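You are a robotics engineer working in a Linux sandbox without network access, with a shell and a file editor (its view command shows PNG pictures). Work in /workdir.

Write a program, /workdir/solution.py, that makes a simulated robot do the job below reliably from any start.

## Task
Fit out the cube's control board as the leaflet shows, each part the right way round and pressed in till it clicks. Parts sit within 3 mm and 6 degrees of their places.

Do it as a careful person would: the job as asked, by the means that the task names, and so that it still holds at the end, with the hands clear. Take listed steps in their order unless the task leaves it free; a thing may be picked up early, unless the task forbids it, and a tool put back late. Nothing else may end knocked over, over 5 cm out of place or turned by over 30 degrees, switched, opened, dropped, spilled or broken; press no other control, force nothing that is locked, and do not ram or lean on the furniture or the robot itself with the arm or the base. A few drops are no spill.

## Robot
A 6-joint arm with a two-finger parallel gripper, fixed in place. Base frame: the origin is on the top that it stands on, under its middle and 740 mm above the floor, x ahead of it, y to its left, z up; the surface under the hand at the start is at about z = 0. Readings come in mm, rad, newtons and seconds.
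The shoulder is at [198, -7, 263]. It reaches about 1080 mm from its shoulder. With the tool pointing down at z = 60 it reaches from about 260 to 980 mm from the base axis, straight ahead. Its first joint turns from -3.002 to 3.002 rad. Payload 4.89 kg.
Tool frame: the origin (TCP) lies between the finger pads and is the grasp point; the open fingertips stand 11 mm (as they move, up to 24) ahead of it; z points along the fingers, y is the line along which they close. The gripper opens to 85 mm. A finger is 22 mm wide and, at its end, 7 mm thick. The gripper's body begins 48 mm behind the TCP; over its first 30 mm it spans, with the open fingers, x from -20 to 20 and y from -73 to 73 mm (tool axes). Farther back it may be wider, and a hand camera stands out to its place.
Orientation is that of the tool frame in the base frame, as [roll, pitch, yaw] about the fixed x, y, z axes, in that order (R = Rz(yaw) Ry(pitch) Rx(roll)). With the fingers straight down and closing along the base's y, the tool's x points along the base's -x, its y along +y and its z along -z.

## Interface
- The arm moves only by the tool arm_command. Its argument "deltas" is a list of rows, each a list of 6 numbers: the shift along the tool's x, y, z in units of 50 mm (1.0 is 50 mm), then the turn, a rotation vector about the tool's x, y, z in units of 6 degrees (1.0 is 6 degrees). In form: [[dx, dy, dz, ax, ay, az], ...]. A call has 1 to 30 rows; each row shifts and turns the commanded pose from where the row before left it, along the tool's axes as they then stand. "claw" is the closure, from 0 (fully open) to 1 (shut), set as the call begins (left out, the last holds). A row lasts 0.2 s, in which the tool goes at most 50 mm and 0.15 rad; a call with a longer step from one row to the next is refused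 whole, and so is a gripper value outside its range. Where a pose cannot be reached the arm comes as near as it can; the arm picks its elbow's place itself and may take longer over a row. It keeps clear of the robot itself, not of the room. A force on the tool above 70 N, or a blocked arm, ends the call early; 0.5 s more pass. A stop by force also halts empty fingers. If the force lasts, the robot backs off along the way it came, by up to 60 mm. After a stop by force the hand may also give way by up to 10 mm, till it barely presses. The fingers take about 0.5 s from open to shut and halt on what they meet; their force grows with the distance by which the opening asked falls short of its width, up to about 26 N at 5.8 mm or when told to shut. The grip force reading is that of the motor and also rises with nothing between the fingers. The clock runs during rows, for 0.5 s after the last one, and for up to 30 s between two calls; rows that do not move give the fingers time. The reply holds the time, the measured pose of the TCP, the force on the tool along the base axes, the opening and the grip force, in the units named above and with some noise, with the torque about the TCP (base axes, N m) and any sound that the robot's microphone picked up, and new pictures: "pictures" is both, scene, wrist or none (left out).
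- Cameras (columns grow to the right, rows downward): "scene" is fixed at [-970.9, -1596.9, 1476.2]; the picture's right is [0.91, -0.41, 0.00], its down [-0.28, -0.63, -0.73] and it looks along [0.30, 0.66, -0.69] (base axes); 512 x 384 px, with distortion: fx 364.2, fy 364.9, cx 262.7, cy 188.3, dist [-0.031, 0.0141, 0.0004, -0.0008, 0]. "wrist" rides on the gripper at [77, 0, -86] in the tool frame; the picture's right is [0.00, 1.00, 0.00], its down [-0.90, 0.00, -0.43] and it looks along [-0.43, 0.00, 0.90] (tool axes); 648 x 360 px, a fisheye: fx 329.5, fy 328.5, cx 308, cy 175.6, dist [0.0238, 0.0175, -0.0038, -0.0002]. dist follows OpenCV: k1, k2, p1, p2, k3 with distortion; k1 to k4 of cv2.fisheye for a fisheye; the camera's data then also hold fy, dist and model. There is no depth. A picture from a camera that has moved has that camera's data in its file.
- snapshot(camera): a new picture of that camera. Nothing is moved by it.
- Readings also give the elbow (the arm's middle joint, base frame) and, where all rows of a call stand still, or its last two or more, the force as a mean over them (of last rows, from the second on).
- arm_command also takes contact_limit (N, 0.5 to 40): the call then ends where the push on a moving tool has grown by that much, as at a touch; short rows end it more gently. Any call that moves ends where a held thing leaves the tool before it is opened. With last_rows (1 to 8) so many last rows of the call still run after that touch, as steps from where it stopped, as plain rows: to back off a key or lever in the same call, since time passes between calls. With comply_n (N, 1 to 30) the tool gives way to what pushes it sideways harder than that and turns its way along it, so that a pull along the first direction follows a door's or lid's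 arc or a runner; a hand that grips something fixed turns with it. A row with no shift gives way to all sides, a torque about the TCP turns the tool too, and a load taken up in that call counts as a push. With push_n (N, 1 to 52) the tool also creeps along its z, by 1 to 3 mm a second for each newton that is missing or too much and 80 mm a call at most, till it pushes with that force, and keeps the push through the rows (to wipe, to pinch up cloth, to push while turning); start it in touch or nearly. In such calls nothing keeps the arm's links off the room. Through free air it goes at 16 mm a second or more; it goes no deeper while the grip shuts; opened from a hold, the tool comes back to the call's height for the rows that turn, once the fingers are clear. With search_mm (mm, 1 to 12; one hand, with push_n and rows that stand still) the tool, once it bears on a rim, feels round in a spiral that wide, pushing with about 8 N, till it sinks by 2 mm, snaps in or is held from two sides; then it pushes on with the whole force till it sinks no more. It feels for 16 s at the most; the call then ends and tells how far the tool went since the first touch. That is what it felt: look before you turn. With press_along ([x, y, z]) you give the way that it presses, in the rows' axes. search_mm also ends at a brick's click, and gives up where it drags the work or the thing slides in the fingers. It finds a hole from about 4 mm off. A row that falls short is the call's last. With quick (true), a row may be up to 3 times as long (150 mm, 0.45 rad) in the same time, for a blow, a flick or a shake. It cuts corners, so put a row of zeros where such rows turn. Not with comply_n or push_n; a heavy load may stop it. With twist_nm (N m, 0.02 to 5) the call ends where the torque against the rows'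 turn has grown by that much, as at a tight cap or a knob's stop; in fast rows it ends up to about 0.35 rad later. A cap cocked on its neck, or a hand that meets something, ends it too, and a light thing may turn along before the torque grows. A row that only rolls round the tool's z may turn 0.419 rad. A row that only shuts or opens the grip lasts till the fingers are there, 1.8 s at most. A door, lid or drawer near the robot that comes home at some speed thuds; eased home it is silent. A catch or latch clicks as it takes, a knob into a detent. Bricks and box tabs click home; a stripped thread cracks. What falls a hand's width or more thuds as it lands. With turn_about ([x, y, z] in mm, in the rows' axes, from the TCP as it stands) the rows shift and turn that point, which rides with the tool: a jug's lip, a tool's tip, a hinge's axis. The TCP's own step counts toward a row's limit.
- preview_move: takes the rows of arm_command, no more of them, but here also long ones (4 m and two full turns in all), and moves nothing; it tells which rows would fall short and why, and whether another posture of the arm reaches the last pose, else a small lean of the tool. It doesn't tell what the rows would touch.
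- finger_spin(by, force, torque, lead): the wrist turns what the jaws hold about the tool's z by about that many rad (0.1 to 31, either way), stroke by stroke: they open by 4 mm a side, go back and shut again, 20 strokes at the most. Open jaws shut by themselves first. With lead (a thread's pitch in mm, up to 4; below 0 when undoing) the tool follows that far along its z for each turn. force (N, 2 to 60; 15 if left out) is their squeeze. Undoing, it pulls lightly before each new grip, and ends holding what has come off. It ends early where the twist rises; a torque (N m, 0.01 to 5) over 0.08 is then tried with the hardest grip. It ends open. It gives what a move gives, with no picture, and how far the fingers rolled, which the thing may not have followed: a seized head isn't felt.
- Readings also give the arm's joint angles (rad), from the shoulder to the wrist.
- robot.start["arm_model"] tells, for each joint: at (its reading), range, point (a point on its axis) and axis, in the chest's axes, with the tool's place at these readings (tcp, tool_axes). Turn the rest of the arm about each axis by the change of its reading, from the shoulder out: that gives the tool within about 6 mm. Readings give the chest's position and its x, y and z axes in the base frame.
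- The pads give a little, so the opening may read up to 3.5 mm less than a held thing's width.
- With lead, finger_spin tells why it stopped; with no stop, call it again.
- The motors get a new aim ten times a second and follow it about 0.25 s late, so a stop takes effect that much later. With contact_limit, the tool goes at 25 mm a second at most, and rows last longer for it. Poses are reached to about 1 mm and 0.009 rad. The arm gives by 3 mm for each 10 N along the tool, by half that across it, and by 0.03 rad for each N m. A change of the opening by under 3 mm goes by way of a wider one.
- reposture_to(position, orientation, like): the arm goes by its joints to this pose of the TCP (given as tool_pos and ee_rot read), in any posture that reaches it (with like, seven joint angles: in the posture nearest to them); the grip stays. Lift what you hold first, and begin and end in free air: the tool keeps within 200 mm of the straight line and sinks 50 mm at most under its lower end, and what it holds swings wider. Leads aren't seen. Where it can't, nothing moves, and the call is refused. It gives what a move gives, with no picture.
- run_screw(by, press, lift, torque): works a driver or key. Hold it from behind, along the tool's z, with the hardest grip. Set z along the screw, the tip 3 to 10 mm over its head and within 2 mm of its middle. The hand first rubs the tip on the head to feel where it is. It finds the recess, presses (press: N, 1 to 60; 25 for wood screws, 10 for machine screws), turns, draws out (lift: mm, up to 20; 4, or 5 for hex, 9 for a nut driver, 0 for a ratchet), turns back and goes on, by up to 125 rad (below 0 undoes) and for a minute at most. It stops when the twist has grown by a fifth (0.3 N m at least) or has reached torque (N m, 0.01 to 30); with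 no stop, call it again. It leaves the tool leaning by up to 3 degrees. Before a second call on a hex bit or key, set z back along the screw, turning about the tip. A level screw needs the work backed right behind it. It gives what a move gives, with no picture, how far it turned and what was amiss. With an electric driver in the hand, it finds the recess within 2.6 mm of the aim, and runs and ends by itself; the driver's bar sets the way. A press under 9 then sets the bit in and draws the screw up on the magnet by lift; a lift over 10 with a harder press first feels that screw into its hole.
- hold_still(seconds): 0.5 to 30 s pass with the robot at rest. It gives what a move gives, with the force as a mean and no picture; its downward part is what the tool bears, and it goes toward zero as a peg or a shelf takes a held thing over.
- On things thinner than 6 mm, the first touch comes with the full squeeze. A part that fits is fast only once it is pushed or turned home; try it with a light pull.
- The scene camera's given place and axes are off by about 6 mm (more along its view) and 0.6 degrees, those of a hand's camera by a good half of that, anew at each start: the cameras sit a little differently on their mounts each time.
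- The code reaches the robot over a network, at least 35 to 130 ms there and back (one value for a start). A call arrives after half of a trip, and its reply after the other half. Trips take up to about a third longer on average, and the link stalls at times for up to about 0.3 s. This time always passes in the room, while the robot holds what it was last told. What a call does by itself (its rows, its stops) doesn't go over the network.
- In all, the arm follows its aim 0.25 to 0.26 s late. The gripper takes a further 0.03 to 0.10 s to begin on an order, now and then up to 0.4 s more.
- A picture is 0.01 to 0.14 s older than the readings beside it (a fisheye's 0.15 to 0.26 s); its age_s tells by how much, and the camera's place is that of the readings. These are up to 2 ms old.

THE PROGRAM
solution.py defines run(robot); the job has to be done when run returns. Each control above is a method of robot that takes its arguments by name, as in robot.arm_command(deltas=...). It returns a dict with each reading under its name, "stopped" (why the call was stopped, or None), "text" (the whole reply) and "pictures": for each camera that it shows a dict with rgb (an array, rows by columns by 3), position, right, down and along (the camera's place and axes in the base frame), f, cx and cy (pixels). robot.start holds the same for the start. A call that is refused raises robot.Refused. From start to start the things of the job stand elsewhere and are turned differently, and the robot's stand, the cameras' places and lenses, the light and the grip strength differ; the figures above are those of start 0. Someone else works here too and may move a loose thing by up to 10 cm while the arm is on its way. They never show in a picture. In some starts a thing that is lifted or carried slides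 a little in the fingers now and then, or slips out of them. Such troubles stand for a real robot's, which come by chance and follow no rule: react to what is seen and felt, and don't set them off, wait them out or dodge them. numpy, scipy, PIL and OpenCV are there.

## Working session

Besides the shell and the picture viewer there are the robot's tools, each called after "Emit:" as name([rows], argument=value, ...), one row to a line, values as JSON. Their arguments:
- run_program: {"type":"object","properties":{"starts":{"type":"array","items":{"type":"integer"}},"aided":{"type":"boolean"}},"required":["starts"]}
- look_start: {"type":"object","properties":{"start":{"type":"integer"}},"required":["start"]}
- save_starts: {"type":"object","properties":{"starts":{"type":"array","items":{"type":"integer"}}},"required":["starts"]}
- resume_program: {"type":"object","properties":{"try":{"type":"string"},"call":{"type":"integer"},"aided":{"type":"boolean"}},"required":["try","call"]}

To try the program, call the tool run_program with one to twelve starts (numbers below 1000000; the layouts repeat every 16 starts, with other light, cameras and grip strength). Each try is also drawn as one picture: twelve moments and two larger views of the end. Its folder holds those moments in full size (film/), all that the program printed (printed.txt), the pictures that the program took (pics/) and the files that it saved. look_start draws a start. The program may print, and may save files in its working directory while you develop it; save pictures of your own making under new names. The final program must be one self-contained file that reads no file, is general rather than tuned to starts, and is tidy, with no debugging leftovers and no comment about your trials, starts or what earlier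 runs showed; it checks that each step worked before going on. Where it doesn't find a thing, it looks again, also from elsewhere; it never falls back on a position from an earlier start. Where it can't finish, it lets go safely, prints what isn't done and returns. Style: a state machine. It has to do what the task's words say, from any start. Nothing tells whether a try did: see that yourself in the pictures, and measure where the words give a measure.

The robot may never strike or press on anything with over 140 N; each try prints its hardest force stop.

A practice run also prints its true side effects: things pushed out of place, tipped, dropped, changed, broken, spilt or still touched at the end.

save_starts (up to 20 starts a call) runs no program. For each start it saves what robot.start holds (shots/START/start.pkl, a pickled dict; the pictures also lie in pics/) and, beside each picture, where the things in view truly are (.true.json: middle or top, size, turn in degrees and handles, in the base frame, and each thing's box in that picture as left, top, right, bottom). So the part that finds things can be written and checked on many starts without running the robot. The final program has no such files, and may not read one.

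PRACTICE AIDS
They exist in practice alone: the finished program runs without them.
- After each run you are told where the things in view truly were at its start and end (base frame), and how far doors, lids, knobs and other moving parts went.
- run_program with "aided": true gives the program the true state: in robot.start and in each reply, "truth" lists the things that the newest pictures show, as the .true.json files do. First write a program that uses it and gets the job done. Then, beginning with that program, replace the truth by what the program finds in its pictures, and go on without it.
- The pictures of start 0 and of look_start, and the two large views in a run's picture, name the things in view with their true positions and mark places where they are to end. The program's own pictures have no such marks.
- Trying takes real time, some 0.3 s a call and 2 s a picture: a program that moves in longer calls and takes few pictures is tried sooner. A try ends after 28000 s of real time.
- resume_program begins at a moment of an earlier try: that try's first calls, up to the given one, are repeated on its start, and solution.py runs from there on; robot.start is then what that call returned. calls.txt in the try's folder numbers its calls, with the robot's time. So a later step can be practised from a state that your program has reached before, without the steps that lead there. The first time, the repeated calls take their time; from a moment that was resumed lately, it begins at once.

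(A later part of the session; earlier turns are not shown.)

```bash
cd /workdir && cat src/10_geometry.py src/20_things.py src/25_colours.py src/30_body.py
```

```text
"""Fits out the cube's control board in the order of the leaflet.

A state machine (class Job, at the end) surveys the table with the wrist camera, calibrates that
camera on the board, and then takes each part through look, pick, carry, insert, press and check.
Lengths are in mm. A pose is a 4 x 4 matrix in the base frame unless its name says otherwise.
"""
import functools
import heapq
import itertools
from collections import Counter, namedtuple
from dataclasses import dataclass

import cv2
import numpy as np
from scipy.optimize import least_squares
from scipy.spatial import ConvexHull
from scipy.spatial.distance import cdist
from scipy.spatial.transform import Rotation

F32 = np.float32
UP = np.array([0., 0., 1.])


# ------------------------------------------------------------------------------------ geometry

def shifted(x=0., y=0., z=0.):
    pose = np.eye(4)
    pose[:3, 3] = x, y, z
    return pose


def turned(axis, degrees):
    i, j = {'x': (1, 2), 'y': (2, 0), 'z': (0, 1)}[axis]
    c, s = np.cos(np.radians(degrees)), np.sin(np.radians(degrees))
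    pose = np.eye(4)
    pose[i, i], pose[i, j], pose[j, i], pose[j, j] = c, -s, s, c
    return pose


def flat_pose(x, y, yaw):
    return shifted(x, y) @ turned('z', yaw)


def twisted(shift, rotation_vector):
    pose = shifted(*shift)
    pose[:3, :3] = cv2.Rodrigues(np.asarray(rotation_vector, float))[0]
    return pose


def inverse(pose):
    return np.linalg.inv(pose)


def apply(pose, points):
    return np.asarray(points) @ pose[:3, :3].T + pose[:3, 3]


def apply_each(poses, points):
    return points @ poses[:, :3, :3].swapaxes(1, 2) + poses[:, None, :3, 3]


def length(vectors):
    return np.sqrt(np.square(vectors).sum(-1))


def unit(vector):
    return vector / length(vector)


def yaw_of(pose):
    return np.degrees(np.arctan2(pose[1, 0], pose[0, 0]))


def angle_between(a, b):
    """The turn from one pose to another, in degrees."""
    return np.degrees(np.arccos(np.clip((np.sum(a[:3, :3] * b[:3, :3]) - 1) / 2, -1, 1)))


def lean_of(tools):
    return np.degrees(np.arccos(np.clip(-tools[..., 2, 2], -1, 1)))


def grid(xs, ys, z=0.):
    x, y = np.meshgrid(xs, ys)
    return np.dstack([x, y, np.full(x.shape, z, float)])


def blur(image, sigma):
    return cv2.GaussianBlur(image, (0, 0), sigma)


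POINTING_DOWN = turned('y', 180)
CORNERS = np.array(list(itertools.product((0, 1), repeat=3)))
Solid = namedtuple('Solid', 'paint round low high')


def box(paint, width, depth, bottom, top, x=0., y=0.):
    return Solid(paint, False, (x - width / 2, y - depth / 2, bottom), (x + width / 2, y + depth / 2, top))


def rod(paint, diameter, bottom, top, x=0., y=0.):
    return box(paint, diameter, diameter, bottom, top, x, y)._replace(round=True)


class Shape:
    """A thing made of boxes and upright rods, in its own frame."""

    def __init__(self, *solids):
        self.solids = solids
        self.low = np.array([s.low for s in solids], float)
        self.high = np.array([s.high for s in solids], float)
        self.corners = self.low[:, None] + CORNERS * (self.high - self.low)[:, None]
        self.middle = (self.low.min(0) + self.high.max(0)) / 2
        self.radius = length(self.corners - self.middle).max()
        self.round = np.array([s.round for s in solids])

    def gaps(self, points):
        """The distance of each point from the shape; below 0 inside it."""
        offsets, half = abs(points[..., None, :] - (self.low + self.high) / 2), (self.high - self.low) / 2
        if self.round.any():
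            offsets[..., self.round, 0], offsets[..., self.round, 1] = length(offsets[..., self.round, :2]), 0
        return (length(np.maximum(offsets - half, 0)) + np.minimum((offsets - half).max(-1), 0)).min(-1)


# -------------------------------------------------------------------------------- the job's things
# Every part's frame has its origin under its plug and, once the part is seated, the board's axes:
# x to the right and y upward in the leaflet's view from above.

TABLE_SIZE = np.array([1200., 800.])
BOARD_TOP, HOLDER_TOP = 16.6, 10.


def shell(paint, width, depth, x=0., y=0., keyed=False, height=8.):
    """The socket for a plug of this width and depth; a keyed one has a gap in its wall at +y."""
    wall, inner = 1.6, width + .8
    far_wall = [(inner / 2 - 2, side * (inner / 4 + 1)) for side in (-1, 1)] if keyed else [(inner, 0)]
    return ([box(paint, wall, depth + 4, 0, height, x + side * (inner + wall) / 2, y) for side in (-1, 1)]
            + [box(paint, size, wall, 0, height, x + at, y + depth / 2 + 1.2) for size, at in far_wall]
            + [box(paint, inner, wall, 0, height, x, y - depth / 2 - 1.2), box('black', inner, depth + .8, 0, .1, x, y)])


class Kind:
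    """A sort of part. body is the solid that the fingers hold, crown the point that is pressed."""

    def __init__(self, name, body, others, socket, places, crown, seat=0., symmetry=1, top_heavy=False, stiff=False):
        self.name, self.body, self.places, self.seat = name, body, places, seat
        self.top_heavy, self.stiff = top_heavy, stiff
        self.turns = [turned('z', 360 * i / symmetry) for i in range(symmetry)]
        self.shape, self.socket, self.crown = Shape(body, *others), Shape(*socket), np.array(crown, float)
        self.travel = self.socket.high[:, 2].max() - seat

    def resting(self, tilt):
        """The pose in which the part, tilted like this, rests on z = 0 with its middle over the origin."""
        x, y, _ = apply(tilt, self.shape.middle)
        return shifted(-x, -y, -apply(tilt, self.shape.corners)[..., 2].min()) @ tilt

    def rests(self):
        """The ways in which the part can lie: the faces of its hull that have its middle over them."""
        points = self.shape.corners.reshape(-1, 3)
        weight = (self.shape.middle + self.shape.corners[0].mean(0)) / 2
        rests = []
        for *normal, offset in sorted(ConvexHull(points).equations.tolist(), key=lambda plane: -np.dot(plane, (*weight, 1))):
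            tilt = turned('x', np.degrees(np.arccos(-normal[2]))) @ turned('z', np.degrees(np.arctan2(-normal[0], 1e-9 - normal[1])))
            face = cv2.convexHull(apply(tilt, points[points @ normal + offset > -.15])[:, :2].astype(F32))
            known = any((rest @ turn)[2, :3] @ normal < -.985 for rest in rests for turn in self.turns)
            if not known and cv2.pointPolygonTest(face, apply(tilt, weight)[:2].tolist(), True) > 1:
                rests.append(self.resting(tilt))
        return rests


def module(name, paint, size, half_pitch, lengths, fittings, places, crown, crosswise=False):
    """A small circuit board on a long and a short header."""
    headers = [(5, n, side * half_pitch, 0) for n, side in zip(lengths, (-1, 1))]
    if crosswise:
        headers = [(depth, width, 0, -x) for width, depth, x, _ in headers]
    feet = [box('black', width - .4, depth - .4, 0, 9.5, x, y) for width, depth, x, y in headers]
    sockets = [solid for header in headers for solid in shell('black', *header)]
    return Kind(name, box(paint, *size, 9.5, 11.05), feet + fittings, sockets, places, crown, stiff=True)


def capacitor(diameter, top, y):
    return [rod('black', diameter, 11, top - .1, 0, y), rod('steel', diameter, top - .1, top, 0, y)]


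def terminal_block(name, paint, poles, places):
    others = [box(paint, 5 * poles - .3, 6.7, 0, 9.4), box(paint, 3, 1.8, 1, 9.4, 0, 4.25)]
    for x in 5 * (np.arange(poles) - (poles - 1) / 2):
        others += [rod('steel', 3.6, 23.9, 23.91, x, -2), box('black', 3.2, .01, 11.8, 16.8, x, -7.9)]
    return Kind(name, box(paint, 5 * poles + 1.9, 13.8, 9.4, 23.9, 0, -1), others,
                shell('white', 5 * poles, 7, keyed=True), places, (0, 0, 24))


def row(y):
    return [(x, y) for x in (-122, -76, -30)]


KINDS = (  # in the order of the leaflet's steps
    module('processor', 'charcoal', (31.6, 58), 11, (48, 36),
           [box('steel', 16, 22, 11, 14.3, 0, 11.8), box('steel', 9, 8, 11, 14.2, 0, -25), box('black', 8, 8, 11, 12.3, 0, -9)],
           [(72, -14)], (0, 0, 14.3)),
    module('gyro', 'purple', (25.8, 25.7), 8, (18, 10),
           [box('black', 8.2, 8.2, 11, 13.3, 0, -1.9), box('white', 5.6, 2, 11, 11.1, 0, 7.3), box('white', 2.6, 2.6, 11, 11.1, 0, 9.6)],
           [(22, -54)], (0, 0, 13.5)),
    module('regulator', 'green', (27.8, 45.7), 9, (36, 24),
           [box('charcoal', 12.2, 12.2, 11, 18.2), *capacitor(7.6, 22.2, 15), *capacitor(7.6, 22.2, -15)],
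           [(22, 12)], (0, 0, 18.2)),
    module('display', 'white', (37.8, 37.9), 13.5, (28, 16),
           [box('charcoal', 35, 23.6, 11, 15, 0, 4.2), box('orange', 12, 9, 11, 11.3, 0, -12)],
           [(119, -48)], (0, 0, 15), crosswise=True),
    module('radio', 'blue', (25.8, 39.8), 8, (26, 16), [box('steel', 11, 17.9, 11, 14.4, 0, -4)], [(121, 46)], (0, 0, 14.4)),
    module('driver', 'red', (27.8, 35.8), 9, (28, 18),
           [box('fins', 12.9, 18.4, 11, 13.2, 0, -5.2), *capacitor(6.2, 20, 11.4)]
           + [box('fins', 1.15, 18.4, 13.2, 25, 2.93 * i, -5.2) for i in range(-2, 3)], row(-8), (0, 0, 25)),
    Kind('fuse', box('yellow', 18.4, 3.9, 8.3, 18.5), [box('yellow', 18.8, 5.3, 18.5, 21), box('steel', 14.5, 1.5, 0, 8.3)],
         shell('white', 14.8, 1.5), row(36), (0, 0, 21), symmetry=2, top_heavy=True),
    terminal_block('green block', 'lime', 3, row(68)),
    Kind('relay', box('teal', 19.7, 15.5, 9.4, 26), [box('black', 13.8, 10.2, 0, 9.4), box('black', 3, 1.8, 1, 9.4, 0, 6)],
         shell('white', 14.3, 10.5, keyed=True), [(72, 62)], (0, 0, 26)),
    terminal_block('orange block', 'orange', 2, [(22, 68)]),
    Kind('knob', rod('grey', 18.2, .01, 15.8), [rod('black', 6.5, 0, .01)],
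         [box('steel', 13.8, 13.8, 0, 6.8), rod('steel', 8.5, 6.8, 9.4), rod('steel', 5, 9.4, 21)],
         row(-58), (0, 0, 16), seat=10.4, symmetry=12),
)
PROCESSOR, GYRO, REGULATOR, DISPLAY, RADIO, DRIVER, FUSE, GREEN_BLOCK, RELAY, ORANGE_BLOCK, KNOB = KINDS


def moved(solid, x, y, z):
    return solid._replace(low=np.add(solid.low, (x, y, z)), high=np.add(solid.high, (x, y, z)))


BOARD = Shape(box('green', 290, 170, 15, BOARD_TOP), box('grey', 304, 184, 0, 5),
              *[moved(solid, *place, BOARD_TOP) for kind in KINDS for place in kind.places for solid in kind.socket.solids])
POCKETS = ([(FUSE, x, -45) for x in (-42, 0, 42)] + [(GREEN_BLOCK, x, 0) for x in (-42, 0, 42)]
           + [(ORANGE_BLOCK, -42, 45), (RELAY, 42, 45)])
HOLDER = Shape(box('tray', 128, 136, 0, HOLDER_TOP),
               *[moved(solid, x, y, 9)._replace(paint='tray') for kind, x, y in POCKETS for solid in kind.socket.solids[:-1]])
LEAFLET = Shape(box('white', 420, 160, 0, 325, 0, 80))  # the panel and the space under it, from its front edge
LEAFLET_LEAN = turned('x', -35)


# ------------------------------------------------------------------------------------- colours

TABLE_COLOUR = np.array([110., 138., 158.])
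PAINTS = {  # in deep shade, in half light, in full light and in glare
    'table': ((42, 53, 59), (75, 94, 106), (130, 161, 184), (170, 198, 220)),
    'tray': ((15, 15, 15), (50, 50, 50), (85, 85, 86), (110, 110, 112)),
    'black': ((0, 0, 0), (4, 4, 4), (50, 50, 50), (95, 95, 98)),
    'charcoal': ((0, 0, 0), (12, 12, 12), (75, 75, 75), (240, 240, 240)),
    'grey': ((45, 49, 50), (105, 107, 108), (170, 170, 171), (210, 210, 210)),
    'steel': ((55, 55, 52), (135, 134, 130), (330, 335, 345), (380, 385, 410)),
    'fins': ((60, 35, 33), (120, 106, 104), (220, 218, 218), (350, 355, 370)),
    'white': ((80, 80, 76), (165, 163, 155), (275, 275, 272), (350, 355, 370)),
    'green': ((8, 30, 14), (24, 68, 35), (62, 106, 71), (215, 230, 218)),
    'lime': ((18, 52, 27), (45, 104, 56), (82, 162, 95), (170, 220, 178)),
    'teal': ((12, 42, 48), (28, 84, 94), (64, 152, 166), (185, 225, 236)),
    'blue': ((15, 32, 70), (36, 62, 118), (84, 102, 146), (200, 208, 232)),
    'purple': ((42, 22, 62), (80, 48, 112), (110, 80, 142), (215, 205, 230)),
    'red': ((55, 14, 12), (110, 33, 30), (148, 68, 66), (235, 205, 206)),
    'orange': ((60, 32, 12), (130, 72, 28), (226, 130, 64), (275, 215, 175)),
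    'yellow': ((70, 60, 12), (145, 121, 26), (218, 181, 54), (275, 252, 190)),
}
SHADE_AXES = (np.arange(-1.3, 1.5, .025), np.arange(-1.8, 1.1, .025), np.arange(3, 6.1, .1))


def shade_of(colours):
    """Red against green, blue against green and brightness, all as logarithms."""
    red, green, blue = np.moveaxis(np.log(colours + 20), -1, 0)
    return red - green, blue - green, np.log(colours.mean(-1) + 20)


def shade_index(colours):
    return tuple(np.clip((value - axis[0]) / (axis[1] - axis[0]) + .5, 0, len(axis) - 1).astype(int)
                 for value, axis in zip(shade_of(colours), SHADE_AXES))


@functools.lru_cache(maxsize=None)
def likeness_table(paint):
    """How like this paint each shade is, from 0 to 1."""
    table = np.zeros([len(axis) for axis in SHADE_AXES], F32)
    for light in np.linspace(0, 3, 37):
        shade = shade_of(np.array([np.interp(light, range(4), channel) for channel in zip(*PAINTS[paint])]))
        hue_play = .055 + .12 * np.hypot(*shade[:2]) * (paint != 'table') + .06 * max(0, 4.8 - shade[2])
        a, b, c = (np.exp(-.5 * abs((axis - value) / play) ** 3 / 1.5).astype(F32)
                   for axis, value, play in zip(SHADE_AXES, shade, (hue_play, hue_play, .15)))
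        np.maximum(table, F32(np.interp(light, range(4), (.7, 1, 1, .55))) * a[:, None, None] * b[:, None] * c, out=table)
    return table


def likeness(colours, paint):
    return likeness_table(paint)[shade_index(colours)]


# ------------------------------------------------------------------------------- the robot's body

SHOULDER = np.array([60., 0., 263.])
UPPER_ARM, FOREARM, SIDESTEP, WRIST, HAND = 425., 392., 134., 100., 242.
JOINT_LOW = np.array([-2.4, -1.0, .25, -1.12, -2.75, -3.0])
JOINT_HIGH = np.array([2.4, 1.9, 2.83, 4.73, 2.75, 3.0])
CAMERA = shifted(77, 0, -86) @ turned('y', -25.5) @ turned('z', 90)
PLATE = box('black', 266, 345, 68, 100, 17, -39.5)
MAST_PLACE, MAST_RADIUS = np.array([-85., -168.]), 30
STAND = Shape(PLATE, box('black', 150, 150, 0, 68), rod('black', 2 * MAST_RADIUS, 100, 1200, *MAST_PLACE))
MAST_CENTRES = np.array([(*MAST_PLACE, z) for z in range(100, 700, 25)])


def arm_points(joints):
    """Elbow, forearm's end and wrist, and the axes of the last three joints, for one or many postures."""
    base, shoulder, elbow, first, second, _ = np.moveaxis(np.asarray(joints), -1, 0)[..., None]
    ahead = np.cos(base) * (1, 0, 0) + np.sin(base) * (0, 1, 0)
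    side = np.cos(base) * (0, 1, 0) - np.sin(base) * (1, 0, 0)
    at_elbow = SHOULDER + UPPER_ARM * (np.sin(shoulder) * ahead + np.cos(shoulder) * UP)
    at_end = at_elbow + FOREARM * (np.sin(shoulder + elbow) * ahead + np.cos(shoulder + elbow) * UP)
    pitch = shoulder + elbow - first
    back = np.sin(pitch) * UP - np.cos(pitch) * ahead
    along = np.cos(second) * side - np.sin(second) * (np.sin(pitch) * ahead + np.cos(pitch) * UP)
    return at_elbow, at_end, at_end + SIDESTEP * side - WRIST * back, side, back, along


def tool_pose(joints):
    _, _, wrist, _, back, along = arm_points(joints)
    roll = np.asarray(joints)[..., 5:]
    x = np.cos(roll) * back + np.sin(roll) * np.cross(along, back)
    pose = np.zeros(roll.shape[:-1] + (4, 4))
    pose[..., :3, :] = np.stack([x, np.cross(along, x), along, wrist + HAND * along], -1)
    pose[..., 3, 3] = 1
    return pose


def joints_for(pose, flip):
    """Joint angles for one or many tool poses, with the wrist bent one way (1) or the other (-1); NaN if none."""
    along, x = pose[..., :3, 2], pose[..., :3, 0]
    wrist = pose[..., :3, 3] - HAND * along - SHOULDER
    with np.errstate(invalid='ignore', divide='ignore'):
        base = np.arctan2(wrist[..., 1], wrist[..., 0]) - np.arcsin(SIDESTEP / length(wrist[..., :2]))
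        ahead = np.stack([np.cos(base), np.sin(base), 0 * base], -1)
        second = flip * np.arccos(along[..., 1] * ahead[..., 0] - along[..., 0] * ahead[..., 1])
        pitch = np.arctan2(-flip * (along * ahead).sum(-1), -flip * along[..., 2])
        out, height = (wrist * ahead).sum(-1) - WRIST * np.cos(pitch), wrist[..., 2] + WRIST * np.sin(pitch)
        elbow = np.arccos((out ** 2 + height ** 2 - UPPER_ARM ** 2 - FOREARM ** 2) / (2 * UPPER_ARM * FOREARM))
        shoulder = np.arctan2(out, height) - np.arctan2(FOREARM * np.sin(elbow), UPPER_ARM + FOREARM * np.cos(elbow))
        first = (shoulder + elbow - pitch + 1.33) % (2 * np.pi) - 1.33
    back = np.sin(pitch)[..., None] * UP - np.cos(pitch)[..., None] * ahead
    roll = np.arctan2(-(back * pose[..., :3, 1]).sum(-1), (back * x).sum(-1))
    return np.stack([base, shoulder, elbow, first, second, roll], -1)


def within_range(joints):
    """Whether the joints are within their ranges and the wrist is away from its straight position."""
    return ((joints > JOINT_LOW) & (joints < JOINT_HIGH)).all(-1) & (abs(joints[..., 4]) > .35)


def posture_for(pose):
    joints = joints_for(pose, 1)
    return joints if within_range(joints) else joints_for(pose, -1)


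# The links as rows of balls: base column, shoulder, upper arm, elbow, forearm and three wrist links.
LINKS = ([72] * 4, [72] * 2, [58] * 9, [66] * 2, [68, 62, 50] + [46] * 6, [52] * 3, [54] * 3, [50] * 4)
LINK_RADII = np.concatenate(LINKS).astype(float)
LINK_INDEX = np.repeat(np.arange(len(LINKS)), [len(link) for link in LINKS])


def link_centres(joints):
    elbow, end, wrist, side, back, along = arm_points(joints)
    shoulder = np.broadcast_to(SHOULDER, side.shape)
    spans = ((shoulder - 140 * UP, shoulder + 10 * UP), (shoulder + 80 * side, shoulder + 150 * side),
             (shoulder + 138 * side, elbow + 138 * side), (elbow + 150 * side, elbow + 75 * side),
             (elbow + 7 * side, end + 7 * side), (end - 12 * side, end + 90 * side),
             (end + SIDESTEP * side + 24 * back, wrist - 15 * back), (wrist - 20 * along, wrist + 100 * along))
    return np.concatenate([np.linspace(a, b, len(link), axis=-2) for (a, b), link in zip(spans, LINKS)], -2)


def fingertip(opening):
    """How far the fingertips stand ahead of the TCP."""
    return np.sqrt(57.5 ** 2 - (opening / 2 - 5.7) ** 2) - 33.2


def finger_solids(opening):
    """Pads, their brackets and the linkage of both fingers, in the tool frame."""
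    tip, half = fingertip(opening), opening / 2
    pieces = [(11, half, half + 7.5, tip - 37.5, tip), (7.5, half + 7, half + 13, tip - 30, tip - 5.5),
              (7.5, half + 7, half + 16, tip - 40, tip - 9), (13.5, half + 1, half + 20, tip - 52, tip - 36),
              (19.5, half + 1, half + 15, tip - 56, tip - 38)]
    for share in (0, .33, .67, 1):
        y, z = half + 25.5 + share * (30 - .85 * half), tip - 51 - share * (13 + tip + .5 * half)
        pieces.append((13.5, y - 7, y + 6.5, z - 9, z + 6))
        y, z = half + 7.5 + share * (5.7 - half), tip - 52 - share * (22 + tip)
        pieces.append((19.5, y - 7, y + 7, z - 7, z + 7))
    return [box('black', 2 * x, outer - inner, bottom, top, 0, side * (inner + outer) / 2)
            for x, inner, outer, bottom, top in pieces for side in (1, -1)]


PALM = (box('black', 76, 86, -140, -76), box('black', 20, 54, -130, -78, -44), box('black', 66, 36, -122, -80, 64))


def surface_points(solid, spacing):
    axes = [np.linspace(a, b, int(np.ceil((b - a) / spacing)) + 1) for a, b in zip(solid.low, solid.high)]
    points = np.stack(np.meshgrid(*axes), -1).reshape(-1, 3)
    return points[(np.isclose(points, solid.low) | np.isclose(points, solid.high)).any(1)]


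@functools.lru_cache(maxsize=None)
def hand_balls(opening):
    """Points all over the hand, in the tool frame, each with the room that it is to be given."""
    fingers = finger_solids(opening)
    points = np.vstack([surface_points(solid, 4.5) for solid in fingers[:6]]
                       + [surface_points(solid, 14) for solid in fingers[6:] + list(PALM)])
    return points, np.clip((fingertip(opening) - 12 - points[:, 2]) / 14, 0, 6)


@functools.lru_cache(maxsize=None)
def hand_outline(opening):
    """Fewer points of the hand, for the way through free air."""
    fingers = finger_solids(opening)
    return np.vstack([surface_points(solid, 30) for solid in fingers[:2] + fingers[6:12] + fingers[18:20] + list(PALM)])


def self_gaps(joints, hand):
    """The least room between the robot's own pieces, for each posture with its points of the hand."""
    def between(points, radii, links):
        balls = centres[:, links]
        squares = (points ** 2).sum(-1)[..., None] + (balls ** 2).sum(-1)[:, None] - 2 * points @ balls.swapaxes(1, 2)
        return ((np.sqrt(abs(squares)) - LINK_RADII[links]).min(-1) - radii).min(-1)

    centres, moving, wrist = link_centres(joints), LINK_INDEX >= 1, LINK_INDEX >= 5
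    return np.min([(STAND.gaps(centres[:, moving]) - LINK_RADII[moving]).min(-1), STAND.gaps(hand).min(-1),
                   between(centres[:, wrist], LINK_RADII[wrist], LINK_INDEX <= 2), between(hand, 0, LINK_INDEX <= 4)], 0)
```

```bash
cd /workdir && cat src/60_room.py src/70_grasps.py
```

```text
# ------------------------------------------------------------------------------- keeping clear

CLEAR_HEIGHT, ABOVE_LEAFLET = 52., 290.
TIGHT, ROOMY = 7., 24.  # the least and the wanted room between the arm and itself, the leaflet or the wall
FLIPS = (1, -1)
Access = namedtuple('Access', 'cost tool flip opening way')  # way: shifts of the tool, from free air down to none
NO_ACCESS = Access(np.inf, None, None, None, None)


def hand_directions(leans, step):
    """Tool orientations all round the vertical, upright and leaning to all sides."""
    tilts = [np.eye(4)] + [turned('z', side) @ turned('x', lean) @ turned('z', -side) for lean in leans for side in range(0, 360, 45)]
    return np.array([tilt @ turned('z', yaw) @ POINTING_DOWN for tilt in tilts for yaw in range(0, 360, step)])


class Room:
    """The free space in a scene, and the ways through it for an arm that now has these joint angles."""

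    def __init__(self, scene, joints, without=None, tight=TIGHT):
        self.scene, self.joints, self.tight = scene, joints, tight
        self.floor = ABOVE_LEAFLET if scene.leaflet is None else CLEAR_HEIGHT
        self.things = [thing for thing in scene.things(without) if thing[0] not in (BOARD, LEAFLET)]
        if scene.board is not None:
            self.things += [(Shape(*BOARD.solids[:2]), scene.board, 0)]
            self.things += [(place.kind.socket, scene.socket_pose(place), 0) for place in PLACES]
        self.middles = np.reshape([apply(pose, shape.middle) for shape, pose, _ in self.things], (-1, 3))
        self.radii = np.array([shape.radius + doubt for shape, _, doubt in self.things])

    def arm_gaps(self, joints, hand):
        """For each posture, the least room to the robot itself, the table, the leaflet and the wall."""
        centres, hand = link_centres(joints), apply_each(tool_pose(joints), hand)
        points, radii = np.hstack([centres, hand]), np.r_[LINK_RADII, np.zeros(hand.shape[1])]
        gaps = TABLE_SIZE[1] / 2 - 10 - apply(inverse(self.scene.table), points)[..., 1]
        if self.scene.leaflet is not None:
            gaps = np.minimum(gaps, LEAFLET.gaps(apply(inverse(self.scene.leaflet), points)) - 3)
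        return np.min([self_gaps(joints, hand), (gaps - radii).min(1), (centres[..., 2] - LINK_RADII).min(1) - 25], 0)

    def things_gap(self, points, radii, reach=5.):
        """The least room between balls and the things on the table, as far as it is less than reach."""
        low = points[:, 2] - radii < CLEAR_HEIGHT
        points, radii, least = points[low], radii[low], reach
        near = cdist(self.middles, points) < self.radii[:, None] + radii + reach
        for index in np.flatnonzero(near.any(1)):
            (shape, pose, doubt), these = self.things[index], near[index]
            least = min(least, (shape.gaps(apply(inverse(pose), points[these])) - radii[these]).min() - doubt)
        return least

    def pose_costs(self, tools, flip, opening, slack=0.):
        """How awkward each tool pose is for the arm; infinite where it can't be taken."""
        joints, costs = joints_for(tools, flip), np.full(tools.shape[:-2], np.inf)
        usable = within_range(joints)
        if usable.any():
            joints = joints[usable]
            gaps = slack + np.concatenate([self.arm_gaps(joints[i:i + 200], hand_outline(opening)) for i in range(0, len(joints), 200)])
            spare = np.minimum(joints - JOINT_LOW, JOINT_HIGH - joints).min(1)
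            costs[usable] = (np.where(gaps < self.tight, np.inf, (np.maximum(ROOMY - gaps, 0) / 6) ** 2) + np.maximum(1 - spare / .08, 0)
                             + (lean_of(tools[usable]) / 42) ** 2 + .3 * (flip < 0) + (flip * self.joints[4] < 0))
        return costs

    def access(self, tool, flip, width, plays, level, load=None, straight=3.):
        """How the hand gets to a pose by a thing of this width that rests on this level, opened by one of plays."""
        points, radii = hand_balls(width)
        points = apply(tool, points)
        if (points[:, 2] - radii).min() < -.3:
            return NO_ACCESS
        free = abs(points[:, 2] - level - 1) > 1.4
        shut_gap, options = self.things_gap(points[free], radii[free]), []
        for play in plays if shut_gap > 1 else ():
            points, radii = hand_balls(min(width + play, 85))
            points = apply(tool, points)
            free = abs(points[:, 2] - level - 1) > 1.4
            gap = min(shut_gap, self.things_gap(points[free], radii[free]))
            if gap > 1:
                options.append(((1.6 / gap) ** 2 + .6 * (plays[0] / play - 1), min(width + play, 85)))
            if gap == shut_gap:
                break
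        if not options:
            return NO_ACCESS
        cost, opening = min(options)
        points, radii = hand_balls(opening)
        if load is not None:
            points, radii = np.vstack([points, load]), np.r_[radii, np.zeros(len(load))]
        rise, first = max(CLEAR_HEIGHT - level, 12) * UP, straight * UP
        aside = unit((.2 * unit(tool[:3, 3]) - tool[:3, 2]) * (1, 1, 0))
        for out in (0, 45, 100):
            way = [rise + out * aside, first + out * aside, first, 0 * UP] if out else [rise, first, 0 * UP]
            tools = np.array([shifted(*shift) @ tool for a, b in zip(way, way[1:]) for shift in np.linspace(a, b, 4)])
            awkward = self.pose_costs(tools, flip, opening).max()
            if awkward < np.inf and (not out or min(self.things_gap(apply(pose, points), radii) for pose in tools[1:-4]) > .8):
                return Access(cost + awkward + out / 50, tool, flip, opening, way)
        return NO_ACCESS

    def stretch(self, start, end, hand):
        """The tool poses of a direct move between two postures, or None if it isn't free."""
        count = int(max(length(np.subtract(*tool_pose([start, end])[:, :3, 3])) / 40, abs(end - start).sum() / .14)) + 2
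        postures = np.linspace(start, end, count)
        options = [postures]
        if start[4] * end[4] > 0:
            tools = tool_pose(postures)
            tools[:, :3, 3] = np.linspace(tools[0, :3, 3], tools[-1, :3, 3], count)
            level = joints_for(tools, np.sign(start[4]))
            if within_range(level[1:-1]).all() and abs(np.diff(level, axis=0)).max() < .25:
                options.insert(0, level)
        elif not np.allclose(np.delete(start, 4), np.delete(end, 4)):
            return None
        for postures in options:
            tools, gaps = tool_pose(postures), self.arm_gaps(postures, hand)
            heights = apply_each(tools, hand)[..., 2].min(1)
            if gaps.min() > min(ROOMY, gaps[0], gaps[-1]) - 1 and heights.min() > min(self.floor, heights[0], heights[-1]) - 4:
                return list(tools)

    def stopovers(self, start, goal):
        """Postures to go by: above both ends, nearer to the open table, and those where the wrist can bend over."""
        hub = (SHOULDER + 480 * unit((apply(self.scene.table, (0, -100, 0)) - SHOULDER) * (1, 1, 0))) * (1, 1, 0)
        for joints in (start, goal):
            tool, flip = tool_pose(joints), np.sign(joints[4])
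            for share, rise in ((0, 20), (0, 70), (0, 150), (0, 290), (.3, 15), (.4, 110), (1, 50), (1, 260)):
                pose = shifted(*share * (hub - tool[:3, 3]) * (1, 1, 0) + rise * UP) @ tool
                yield joints_for(pose, flip)
                yield np.r_[joints_for(shifted(*pose[:3, 3]) @ POINTING_DOWN, flip)[:5], joints[5]]
            if start[4] * goal[4] < 0:
                for swing in (0, -.4, .4):
                    base = joints_for(shifted(*hub) @ POINTING_DOWN, 1)[0] + swing
                    yield np.array([base, 0, 1.9, 1.9 - np.pi / 2, .5 * flip, (start[5] + goal[5]) / 2])

    def route(self, goal, hand):
        """The tool poses of the shortest free way to a posture, or None."""
        def effort(a, b):
            return abs(nodes[a] - nodes[b]).sum() + length(places[a] - places[b]) / 300 + .1

        stops = np.array([joints for joints in self.stopovers(self.joints, goal) if within_range(joints)])
        stops = stops[(self.arm_gaps(stops, hand) > ROOMY - 6) & (apply_each(tool_pose(stops), hand)[..., 2].min(1) > self.floor)]
        nodes = np.vstack([self.joints, goal, stops])
        places, ways = tool_pose(nodes)[:, :3, 3], {}
        queue = [(0, 0, 0, 0)]
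        while queue and 1 not in ways:
            _, spent, node, before = heapq.heappop(queue)
            tools = None if node in ways else self.stretch(nodes[before], nodes[node], hand)
            if tools:
                ways[node] = ways[before] + tools[1:] if node else []
                for other in set(range(len(nodes))) - set(ways):
                    heapq.heappush(queue, (spent + effort(node, other) + effort(other, 1), spent + effort(node, other), other, node))
        return ways.get(1)

    def route_to_best(self, tools, costs, hand):
        """The way to the cheapest of these tool poses that can be reached, or None."""
        costs = np.where(apply_each(tools, hand)[..., 2].min(1) < self.floor, np.inf, costs)
        tools, costs = tools[costs < np.inf], costs[costs < np.inf]
        joints = np.vstack([joints_for(tools, flip) for flip in FLIPS])
        costs = np.concatenate([costs + self.pose_costs(tools, flip, 85, -8) for flip in FLIPS])
        costs += np.nan_to_num(abs(joints - self.joints).sum(1)) / 8
        for index in np.argsort(costs)[:6]:
            route = self.route(joints[index], hand) if costs[index] < np.inf else None
            if route:
                return route

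    def close_views(self, point, radius, distance, earlier=()):
        """Tool poses that show what is round a point from a slant, with costs; best from other sides than earlier."""
        sight = turned('y', -30)[:3, 2]
        tools = np.vstack([shifted(*point) @ hand_directions((20, 40, 60), 20) @ shifted(*-CAMERA[:3, 3] - far * distance * sight)
                           for far in (1, 1.25, 1.6)])
        lines = (tools @ CAMERA)[:, :3, 3] - point
        ways = lines / length(lines)[:, None]
        costs = 4 * (length(lines) / distance - 1) + ((np.degrees(np.arcsin(ways[:, 2])) - 56) / 20) ** 2
        for picture in earlier:
            costs += 3 * np.exp(-(length(ways - unit(picture.eye - point)) / .5) ** 2)
        shares = np.linspace(.1, .9, 12)
        passed = point + lines[:, None] * shares[:, None]
        hidden = np.minimum(STAND.gaps(passed), LEAFLET.gaps(apply(inverse(self.scene.leaflet), passed))) / (radius * (1 - shares) + 3)
        return tools, np.where((hidden.min(1) < .1) | (ways[:, 2] < .45), np.inf, costs + 8 * np.maximum(1 - hidden.min(1), 0))


# ------------------------------------------------------------------------------ choosing grasps

Grasp = namedtuple('Grasp', 'cost tool width height')  # tool: in the part's frame; height: of the pads over its rest
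Plan = namedtuple('Plan', 'cost grasp pick drop')
NO_PLAN = Plan(np.inf, None, None, None)
PICK_PLAYS, DROP_PLAYS = (14, 8, 5), (7, 4)
PAD_HALF_WIDTH = 11.


@functools.lru_cache(maxsize=None)
def grasps_for(kind, up):
    """The grasps of a part that has this direction of its own upward: a list for each direction of the hand."""
    up, low, high = unit(np.array(up)), kind.shape.low[0], kind.shape.high[0]
    centre, groups = (low + high) / 2, []
    rest = (kind.shape.corners @ up).min()
    top = (kind.shape.corners[0] @ up).max() - rest
    heights, offsets = np.meshgrid(np.arange(2.5, top - 2, 2) if top > 7.5 else [0.], np.arange(-24, 24.1), indexing='ij')
    for axis, side, lean in itertools.product((0, 1), (1, -1), range(-60, 61, 5)):
        closing = side * np.eye(3)[axis]
        if abs(closing @ up) > (.1 if kind.body.round and abs(up[2]) < .5 else .75):
            continue
        half = (high - low) / 2 * (UP if kind.body.round else 1 - abs(closing))
        face = surface_points(Solid(None, False, -half, half), 1.)
        normal = unit(up - closing * (closing @ up))
        across = np.cross(normal, closing)
        axes = np.c_[across, closing, -normal] @ turned('y', lean)[:3, :3]
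        width = round(high[axis] - low[axis], 1)
        dip = PAD_HALF_WIDTH * abs(axes[:, 0] @ up) + (width / 2 + 11) * abs(closing @ up)
        tips = ((rest + heights + dip - centre @ up) / (normal @ up))[..., None] * normal + offsets[..., None] * across
        on_pad = (face - tips[..., None, :]) @ axes
        inside = np.minimum(PAD_HALF_WIDTH - abs(on_pad[..., 0]), -on_pad[..., 2])
        bite, shares = inside.max(-1), (inside > 0) / np.maximum((inside > 0).sum(-1, keepdims=True), 1)
        middle = shares @ face
        spread = shares @ np.square(face).sum(1) - np.square(middle).sum(-1)
        costs = 9 / np.maximum(bite, .1) ** 2 + 6 / (spread + .1) + (length((middle + centre)[..., :2]) / (2 + length(half[:2]) / 4)) ** 2
        costs += np.where(bite > 2.4, .5 / (1 + heights) + (offsets / 30) ** 2, np.inf)
        group = []
        for i, best in enumerate(costs.argmin(1)):
            for j in best + np.array((0, -2, 2, -4, 4) if top <= 7.5 else (0, -3, 3, -7, 7)):
                if 0 <= j < costs.shape[1] and costs[i, j] < 6:
                    tool = shifted(*centre + tips[i, j] - fingertip(width) * axes[:, 2])
                    tool[:3, :3] = axes
                    group.append(Grasp(costs[i, j], tool, width, heights[i, j]))
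        if group:
            groups.append(sorted(group, key=lambda grasp: grasp.cost))
    return groups


def grasps_at(kind, pose):
    return grasps_for(kind, tuple(pose[2, :3].round(2)))


@functools.lru_cache(maxsize=None)
def part_points(kind):
    return np.vstack([surface_points(solid, 8) for solid in kind.shape.solids[:3]])


class Site:
    """The poses that a part may have at one spot, each with its cost, and how the hand gets at them."""

    def __init__(self, room, kind, poses, plays, extras=0., straight=4.):
        self.room, self.kind, self.poses, self.plays, self.straight = room, kind, np.array(poses), plays, straight
        self.extras = extras + np.zeros(len(poses))
        self.estimates, self.accesses = {}, {}

    def estimate(self, groups, flip):
        """Roughly the least cost for each pose and each direction of the hand."""
        if (id(groups), flip) not in self.estimates:
            tools = self.poses[:, None] @ np.array([group[0].tool for group in groups])
            width = min(group[0].width for group in groups)
            self.estimates[id(groups), flip] = self.room.pose_costs(tools, flip, width, 8) + self.extras[:, None]
        return self.estimates[id(groups), flip]

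    def access(self, grasp, flip, estimates=None):
        if (id(grasp), flip) not in self.accesses:
            best, load = NO_ACCESS, apply(inverse(grasp.tool), part_points(self.kind))
            if estimates is None:
                estimates = self.room.pose_costs(self.poses @ grasp.tool, flip, grasp.width) + self.extras
            for index in np.argsort(estimates):
                if estimates[index] + .2 < best.cost:
                    pose = self.poses[index]
                    level = apply(pose, self.kind.shape.corners)[..., 2].min()
                    access = self.room.access(pose @ grasp.tool, flip, grasp.width, self.plays, level, load, self.straight)
                    best = min(best, access._replace(cost=access.cost + self.extras[index]), key=lambda option: option.cost)
            self.accesses[id(grasp), flip] = best
        return self.accesses[id(grasp), flip]


def lying_site(room, kind, pose):
    turns = kind.turns if kind.body.round and abs(pose[2, 2]) > .99 else kind.turns[:1]
    return Site(room, kind, [pose @ turn for turn in turns[:3]], PICK_PLAYS)


def socket_site(room, place):
    """The part pushed home in its socket or, where the fingers have no room for that, most of the way."""
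    kind, seated = place.kind, room.scene.seated_pose(place)
    shorts, extras = ((3,), (0,)) if kind.stiff else ((0, 3), (0, 1.5))
    poses = [shifted(z=short) @ seated @ turn for short in shorts for turn in kind.turns]
    return Site(room, kind, poses, DROP_PLAYS, np.repeat(extras, len(kind.turns)), kind.travel + 2)


def best_transfer(source, target, limit=np.inf):
    """The cheapest plan to take a part from one site to another in one grasp."""
    groups, best, options = grasps_at(source.kind, source.poses[0]), NO_PLAN, []
    for flip in FLIPS if groups else ():
        here, there = source.estimate(groups, flip), target.estimate(groups, flip)
        options += [(here[:, i].min() + there[:, i].min() + grasp.cost, grasp, flip, here[:, i], there[:, i])
                    for i in np.flatnonzero(here.min(0) + there.min(0) < limit) for grasp in groups[i]]
    for estimate, grasp, flip, here, there in sorted(options, key=lambda option: option[0]):
        if estimate + .4 > min(best.cost, limit):
            break
        known, its = (source, here) if len(source.accesses) > len(target.accesses) else (target, there)
        if estimate - its.min() + known.access(grasp, flip, its).cost < min(best.cost, limit):
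            pick, drop = source.access(grasp, flip, here), target.access(grasp, flip, there)
            best = min(best, Plan(grasp.cost + pick.cost + drop.cost, grasp, pick, drop), key=lambda plan: plan.cost)
    return best


def free_spots(room, near, count):
    """Points of the bare table where a part can be set down and taken up again with ease."""
    scene = room.scene
    points = square(scene.table[:3, 3], 720, 20, 8).reshape(-1, 3)
    points = points[scene.on_table(points, 110) & (abs(length(points[:, :2] - SHOULDER[:2]) - 540) < 260)]
    gaps = np.min([shape.gaps(apply(inverse(pose), points)) for shape, pose, _ in room.things], 0)
    far = np.minimum(STAND.gaps(points + 70 * UP), LEAFLET.gaps(apply(inverse(scene.leaflet), points)))
    costs = (50 / np.maximum(gaps, 1)) ** 2 + (110 / np.maximum(far, 1)) ** 2 + length(points - near) / 600
    costs += ((length(points[:, :2] - SHOULDER[:2]) - 540) / 200) ** 2
    spots = []
    for _ in range(count):
        spots.append(points[costs.argmin()] * (1, 1, 0))
        costs[length(points - spots[-1]) < 110] = np.inf
    return spots


def plan_transfer(room, part, place):
    """A plan for the part, and whether it ends in the socket or only where a better grasp can be had."""
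    kind = part.kind
    source, socket = lying_site(room, kind, part.pose), socket_site(room, place)
    direct = best_transfer(source, socket)
    best, least = None, direct.cost - 2
    same = [rest for rest in kind.rests if any((rest @ turn)[2, :3] @ part.pose[2, :3] > .98 for turn in kind.turns)]
    steady = [rest for rest in kind.rests if not (kind.top_heavy and abs(rest[2, 2]) > .9)]
    liftable = least < np.inf or best_transfer(source, source) is not NO_PLAN
    spots = free_spots(room, (part.middle + socket.poses[0, :3, 3]) / 2, 3) if least > 2.5 and liftable else []
    for rest in sorted(steady, key=lambda rest: -rest[2, 2] - .5 * any(rest is other for other in same)):
        detour = 60 - 10 * rest[2, 2] if rest[2, 2] > part.pose[2, 2] + .3 else np.inf
        for spot, yaw in itertools.product(spots, range(0, 360, 30)):
            stage = lying_site(room, kind, flat_pose(*spot[:2], yaw) @ rest)
            onward = min(best_transfer(stage, socket, least - 1).cost, detour)
            plan = best_transfer(source, stage, least - onward) if onward < least else NO_PLAN
            if plan.cost + onward < least:
                best, least = plan, plan.cost + onward
        if least < 16:
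            break
    return (best, False) if best else (direct, True)


def plan_set_down(room, kind, grasp):
    """The access to a free spot where the held part can be laid down as nearly as possible the way it is held."""
    held = tool_pose(room.joints) @ inverse(grasp.tool)
    rests = [rest @ turn for rest in kind.rests for turn in kind.turns[:2]]
    poses = [flat_pose(*spot[:2], yaw) @ rest for spot in free_spots(room, held[:3, 3], 3) for yaw in range(0, 360, 30) for rest in rests]
    extras = np.array([3. * (kind.top_heavy and abs(pose[2, 2]) > .9) + 1 - pose[2, 2] for pose in poses])
    site = Site(room, kind, poses + [shifted(z=4) @ pose for pose in poses], DROP_PLAYS, np.r_[extras, extras + 3])
    return site.access(grasp, np.sign(room.joints[4]))


def plan_press(room, place):
    """The access for the shut fingertips to the crown of a part in its socket."""
    kind, seated = place.kind, room.scene.seated_pose(place)
    tools = hand_directions((15, 30, 45, 60), 30)
    end = np.array([(x, y, fingertip(0)) for x in (-PAD_HALF_WIDTH, PAD_HALF_WIDTH) for y in (-7.5, 7.5)])
    corners = apply_each(tools, end)
    lowest = corners[..., 2:] < corners[..., 2:].min(1, keepdims=True) + .01
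    tools[:, :3, 3] = kind.crown - (corners * lowest).sum(1) / lowest.sum(1)
    options, best = [], NO_ACCESS
    for flip in FLIPS:
        travel = np.nan_to_num(abs(joints_for(seated @ tools, flip) - room.joints).sum(1)) / 8
        options += zip(room.pose_costs(seated @ tools, flip, 0) + travel, travel, tools, [flip] * len(tools))
    taller = [solid for solid in kind.shape.solids if solid.high[2] > kind.crown[2] + .5]
    for estimate, travel, tool, flip in sorted(options, key=lambda option: option[0]):
        if estimate < best.cost and not (taller and Shape(*taller).gaps(apply(tool, hand_balls(0)[0])).min() < 1):
            access = room.access(seated @ tool, flip, 0, (.1,), apply(seated, kind.crown)[2])
            best = min(best, access._replace(cost=access.cost + travel), key=lambda option: option.cost)
    return best
```

```bash
cd /workdir && cat src/40_camera.py
```

```text
# ------------------------------------------------------------------------------------ pictures

def local_mean(image, weights, reach):
    """For each pixel, the weighted mean of the image within about reach pixels of it."""
    size, shrink = image.shape[1::-1], min(2 / reach, 1)
    sums = cv2.resize(np.dstack([image * weights[..., None], weights]), None, None, shrink, shrink, cv2.INTER_AREA)
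    sums = blur(sums, reach * shrink) + F32(1e-3) * sums.mean((0, 1))
    return cv2.resize(sums[..., :3] / sums[..., 3:], size)


class Picture:
    """A wrist picture. lens holds the corrections of the camera's mount and optics, shared by all."""

    def __init__(self, data, lens, tool, joints, opening):
        self.data, self.lens, self.tool, self.joints, self.opening = data, lens, tool, joints, opening

    def camera(self, lens=None):
        lens = self.lens if lens is None else lens
        return self.tool @ CAMERA @ twisted(lens[:3], lens[3:6] / 100)

    @property
    def eye(self):
        return self.camera()[:3, 3]

    def project(self, points, lens=None):
        lens, data = self.lens if lens is None else lens, self.data
        seen = apply(inverse(self.camera(lens)), points)
        off_axis = np.maximum(length(seen[..., :2]), 1e-9)
        angle = np.minimum(np.arctan2(off_axis, seen[..., 2]), 1.7)
        spread = angle * (np.polyval([*data['dist'][::-1], 1], angle ** 2) + lens[9] / 100 * angle ** 2)
        focal = np.array([data['f'], data['fy']]) + lens[6]
        return seen[..., :2] * (spread / off_axis)[..., None] * focal + (data['cx'] + lens[7], data['cy'] + lens[8])

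    def sample(self, points):
        """The colours at a grid of points, and where these aren't hidden by the robot."""
        pixels = self.project(points).astype(F32)
        colours = cv2.remap(self.data['rgb'].astype(F32), pixels, None, cv2.INTER_CUBIC, borderMode=cv2.BORDER_REPLICATE)
        return np.maximum(colours, 0) * self.gain, cv2.remap(self.unhidden, pixels, None, cv2.INTER_NEAREST).astype(F32)

    def shows(self, points):
        pixels = self.project(points).astype(F32).reshape(1, -1, 2)
        return cv2.remap(self.unhidden, pixels, None, cv2.INTER_NEAREST).reshape(np.shape(points)[:-1]) > 0

    def unhidden(self):
        mask = np.ones(self.data['rgb'].shape[:2], np.uint8)
        bodies = [(self.tool, solid) for solid in finger_solids(self.opening)] + [(np.eye(4), PLATE)]
        for pose, solid in bodies:
            outline = self.project(apply(pose, surface_points(solid, max(np.subtract(solid.high, solid.low)) / 4)))
            cv2.fillConvexPoly(mask, cv2.convexHull(outline.round().astype(np.int32)), 0)
        centres = np.vstack([link_centres(self.joints), MAST_CENTRES])
        radii = np.r_[LINK_RADII, np.full(len(MAST_CENTRES), MAST_RADIUS + 8)]
        sizes = self.data['f'] * 1.1 * np.arcsin(np.minimum(radii / length(centres - self.eye), 1))
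        ahead = apply(inverse(self.camera()), centres)[:, 2] > 0
        for pixel, size in zip(self.project(centres[ahead]).astype(int), sizes[ahead]):
            cv2.circle(mask, pixel.tolist(), int(size), 0, -1)
        return cv2.erode(mask, np.ones((3, 3) if self.lens.any() else (15, 15)), borderValue=0)

    def gain(self):
        """Factors for red, green and blue that give the table its usual colour."""
        pixels = self.data['rgb'][::4, ::4].reshape(-1, 3).astype(F32) + 1
        red, green, blue = np.log(pixels).T
        table = (abs(blue - red - .4) < .28) & (abs(green - red - .62 * (blue - red)) < .09) & (pixels[:, 1] > 50)
        if table.mean() < .02:
            return np.ones(3, F32)
        return (TABLE_COLOUR / np.median(pixels[table], axis=0)).astype(F32)


class Patch:
    """The part of a picture round a point, as a pinhole camera aimed at that point would show it."""

    def __init__(self, picture, point, radius, step):
        camera = picture.camera()
        self.eye, self.step = camera[:3, 3], step
        along = unit(point - self.eye)
        right = unit(np.cross(camera[:3, 1], along))
        self.axes = np.array([right, np.cross(along, right), along])
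        self.size = int(2 * radius / step) | 1
        self.focal = length(point - self.eye) / step
        self.slopes = ((np.arange(self.size) - self.size // 2) / self.focal).astype(F32)
        self.rays = grid(self.slopes, self.slopes, 1) @ self.axes
        self.image, self.valid = picture.sample(self.eye + self.rays)
        self.softness = max(.6, .8 * self.focal / picture.data['f'])

    def shades(self):
        return shade_index(self.image)

    def like(self, paint):
        return likeness_table(paint)[self.shades]

    def on_level(self, row, column, z):
        ray = self.rays[row, column]
        return self.eye + ray * (z - self.eye[2]) / ray[2]

    def render(self, shape, pose):
        """For each pixel the face of the shape that it shows (3 to a solid, -1 for none), and its depth."""
        eye = apply(inverse(pose), self.eye)
        axes = (self.axes @ pose[:3, :3]).astype(F32)
        right, down, along = axes[:, :, None, None]
        rays = along + right * self.slopes + down * self.slopes[:, None]
        rays[rays == 0] = 1e-9
        corners = (shape.corners - eye) @ axes.T
        pixels = corners[..., :2] / np.maximum(corners[..., 2:], 1) * self.focal + self.size // 2
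        firsts, lasts = np.clip([pixels.min(1), pixels.max(1) + 2], 0, self.size).astype(int)
        lows, highs = (np.array([shape.low, shape.high]) - eye).astype(F32)[..., None, None]
        faces = np.full((self.size, self.size), -1)
        depth = np.full(faces.shape, 1e4, F32)
        for i in np.flatnonzero((lasts > firsts).all(1) & (corners[..., 2] > 0).any(1)):
            first, last, low, high = firsts[i], lasts[i], lows[i], highs[i]
            window = np.s_[..., first[1]:last[1], first[0]:last[0]]
            to_low, to_high = low / rays[window], high / rays[window]
            enter, leave = np.minimum(to_low, to_high), np.maximum(to_low, to_high)
            if shape.solids[i].round:
                (x, y, _), (dx, dy, _) = (low + high) / 2, rays[window]
                square, aside = dx * dx + dy * dy, dx * y - dy * x
                chord = ((high[0] - low[0]) / 2) ** 2 * square - aside ** 2
                chord, nearest = np.sign(chord) * np.sqrt(abs(chord)) / square, (dx * x + dy * y) / square
                enter[0], leave[:2] = nearest - chord, nearest + chord
                enter[1] = np.where(aside > 0, enter[0], 0)
            near = enter.max(0)
            hit = (0 < near) & (near < leave.min(0)) & (near < depth[window])
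            np.copyto(depth[window], near, where=hit)
            np.copyto(faces[window], 3 * i + np.where(enter[2] == near, 2, enter[1] == near), where=hit)
        return faces, depth

    def imitate(self, faces, slack=0.):
        """The picture that these faces would give: small ones in one colour each, large ones and the ground shaded."""
        index, fringe = faces + 1, np.ones((int(3 * self.softness + 2 * slack / self.step) | 1,) * 2)
        areas = np.maximum(np.bincount(index.ravel(), self.valid.ravel()), 1)
        colours, shading = np.zeros((len(areas), 3), F32), np.zeros_like(self.image)
        plain = np.ones((len(areas), 1), F32)
        for face in np.flatnonzero(areas * self.step ** 2 > 80):
            core = cv2.erode((index == face).astype(F32), fringe) * self.valid
            if core.sum() * self.step ** 2 > 50:
                reach = max(((3 if face else 1.3) + 2 * slack) / self.step, 2.5 * self.softness)
                np.copyto(shading, local_mean(self.image, core, reach), where=(index == face)[..., None])
                plain[face] = 0
        imitation = shading
        for _ in range(3):
            rest = ((self.image - imitation) * self.valid[..., None]).reshape(-1, 3)
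            colours += plain * np.stack([np.bincount(index.ravel(), channel) / areas for channel in rest.T], 1)
            imitation = blur(np.maximum(colours, 0)[index] + shading, self.softness)
        return imitation

    def clarity(self, shape, pose):
        """The share of the contrast in and round the shape that it explains."""
        faces = self.render(shape, pose)[0]
        near = cv2.dilate((faces >= 0).astype(F32), np.ones((int(4 / self.step) | 1,) * 2)) * self.valid > 0
        if not near.any():
            return 0.
        contrast = self.image[near].var(0).sum()
        return (contrast - np.square(self.image - self.imitate(faces))[near].mean(0).sum()) / (contrast + 150)

    def pull(self, shape, pose, frame, slack):
        """Normal equations for the shift and turn (about frame) that lay the shape's edges on the picture's."""
        faces, depth = self.render(shape, pose)
        extra = slack / self.step
        width = np.hypot(extra, self.softness)
        imitation = blur(self.imitate(faces, slack), extra)
        error = blur(self.image, extra) - imitation
        across, down = (cv2.Sobel(imitation, -1, 1 - k, k) / F32(8 * self.step) for k in (0, 1))
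        contrast = blur((across ** 2 + down ** 2).sum(2), 2.5 * width)
        weight = self.valid / (contrast + 150) / (1 + (error ** 2).sum(2) / (contrast * (.5 + 2 * slack) + 200))
        depth = cv2.erode(depth, np.ones((int(4 * width) | 1,) * 2))
        used = depth < 1e4
        used[::2] = used[:, ::2] = False
        levers = apply(inverse(frame), self.eye + self.rays[used] * depth[used, None])
        right, below = (np.c_[np.broadcast_to(axis, levers.shape), np.cross(levers, axis)]
                        for axis in self.axes[:2] @ frame[:3, :3])
        slope = -(across[used][..., None] * right[:, None] + down[used][..., None] * below[:, None]).reshape(-1, 6)
        weighted = slope.T * np.repeat(weight[used], 3) * 12 * self.step ** 2
        return weighted @ slope, weighted @ error[used].ravel()


def fine_patch(picture, shape, pose):
    middle = apply(pose, shape.middle)
    return Patch(picture, middle, shape.radius + 4, max(length(middle - picture.eye) / 850, shape.radius / 110))


def refine(shape, pose, patches, play, axes=np.eye(4), slacks=(1., .6, .3, .15, .15)):
    """Fits a pose to the patches. play: how far it may be off along and about the axes (mm, degrees)."""
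    frame = axes.copy()
    frame[:3, 3] = apply(pose, shape.middle)
    stiffness = np.diag(np.maximum(np.r_[play[:3], np.radians(play[3:])], 1e-5) ** -2.)
    local, change = inverse(frame) @ pose, np.zeros(6)
    for slack in slacks:
        pulls = [patch.pull(shape, pose, frame @ shifted(*change[:3]), slack) for patch in patches]
        step = np.linalg.solve(sum(p[0] for p in pulls) + stiffness, sum(p[1] for p in pulls) - stiffness @ change)
        change += 1.25 * step / max(1, length(step[:3]) / 1.5, length(step[3:]) / .1)
        pose = frame @ twisted(change[:3], change[3:]) @ local
    return pose
```

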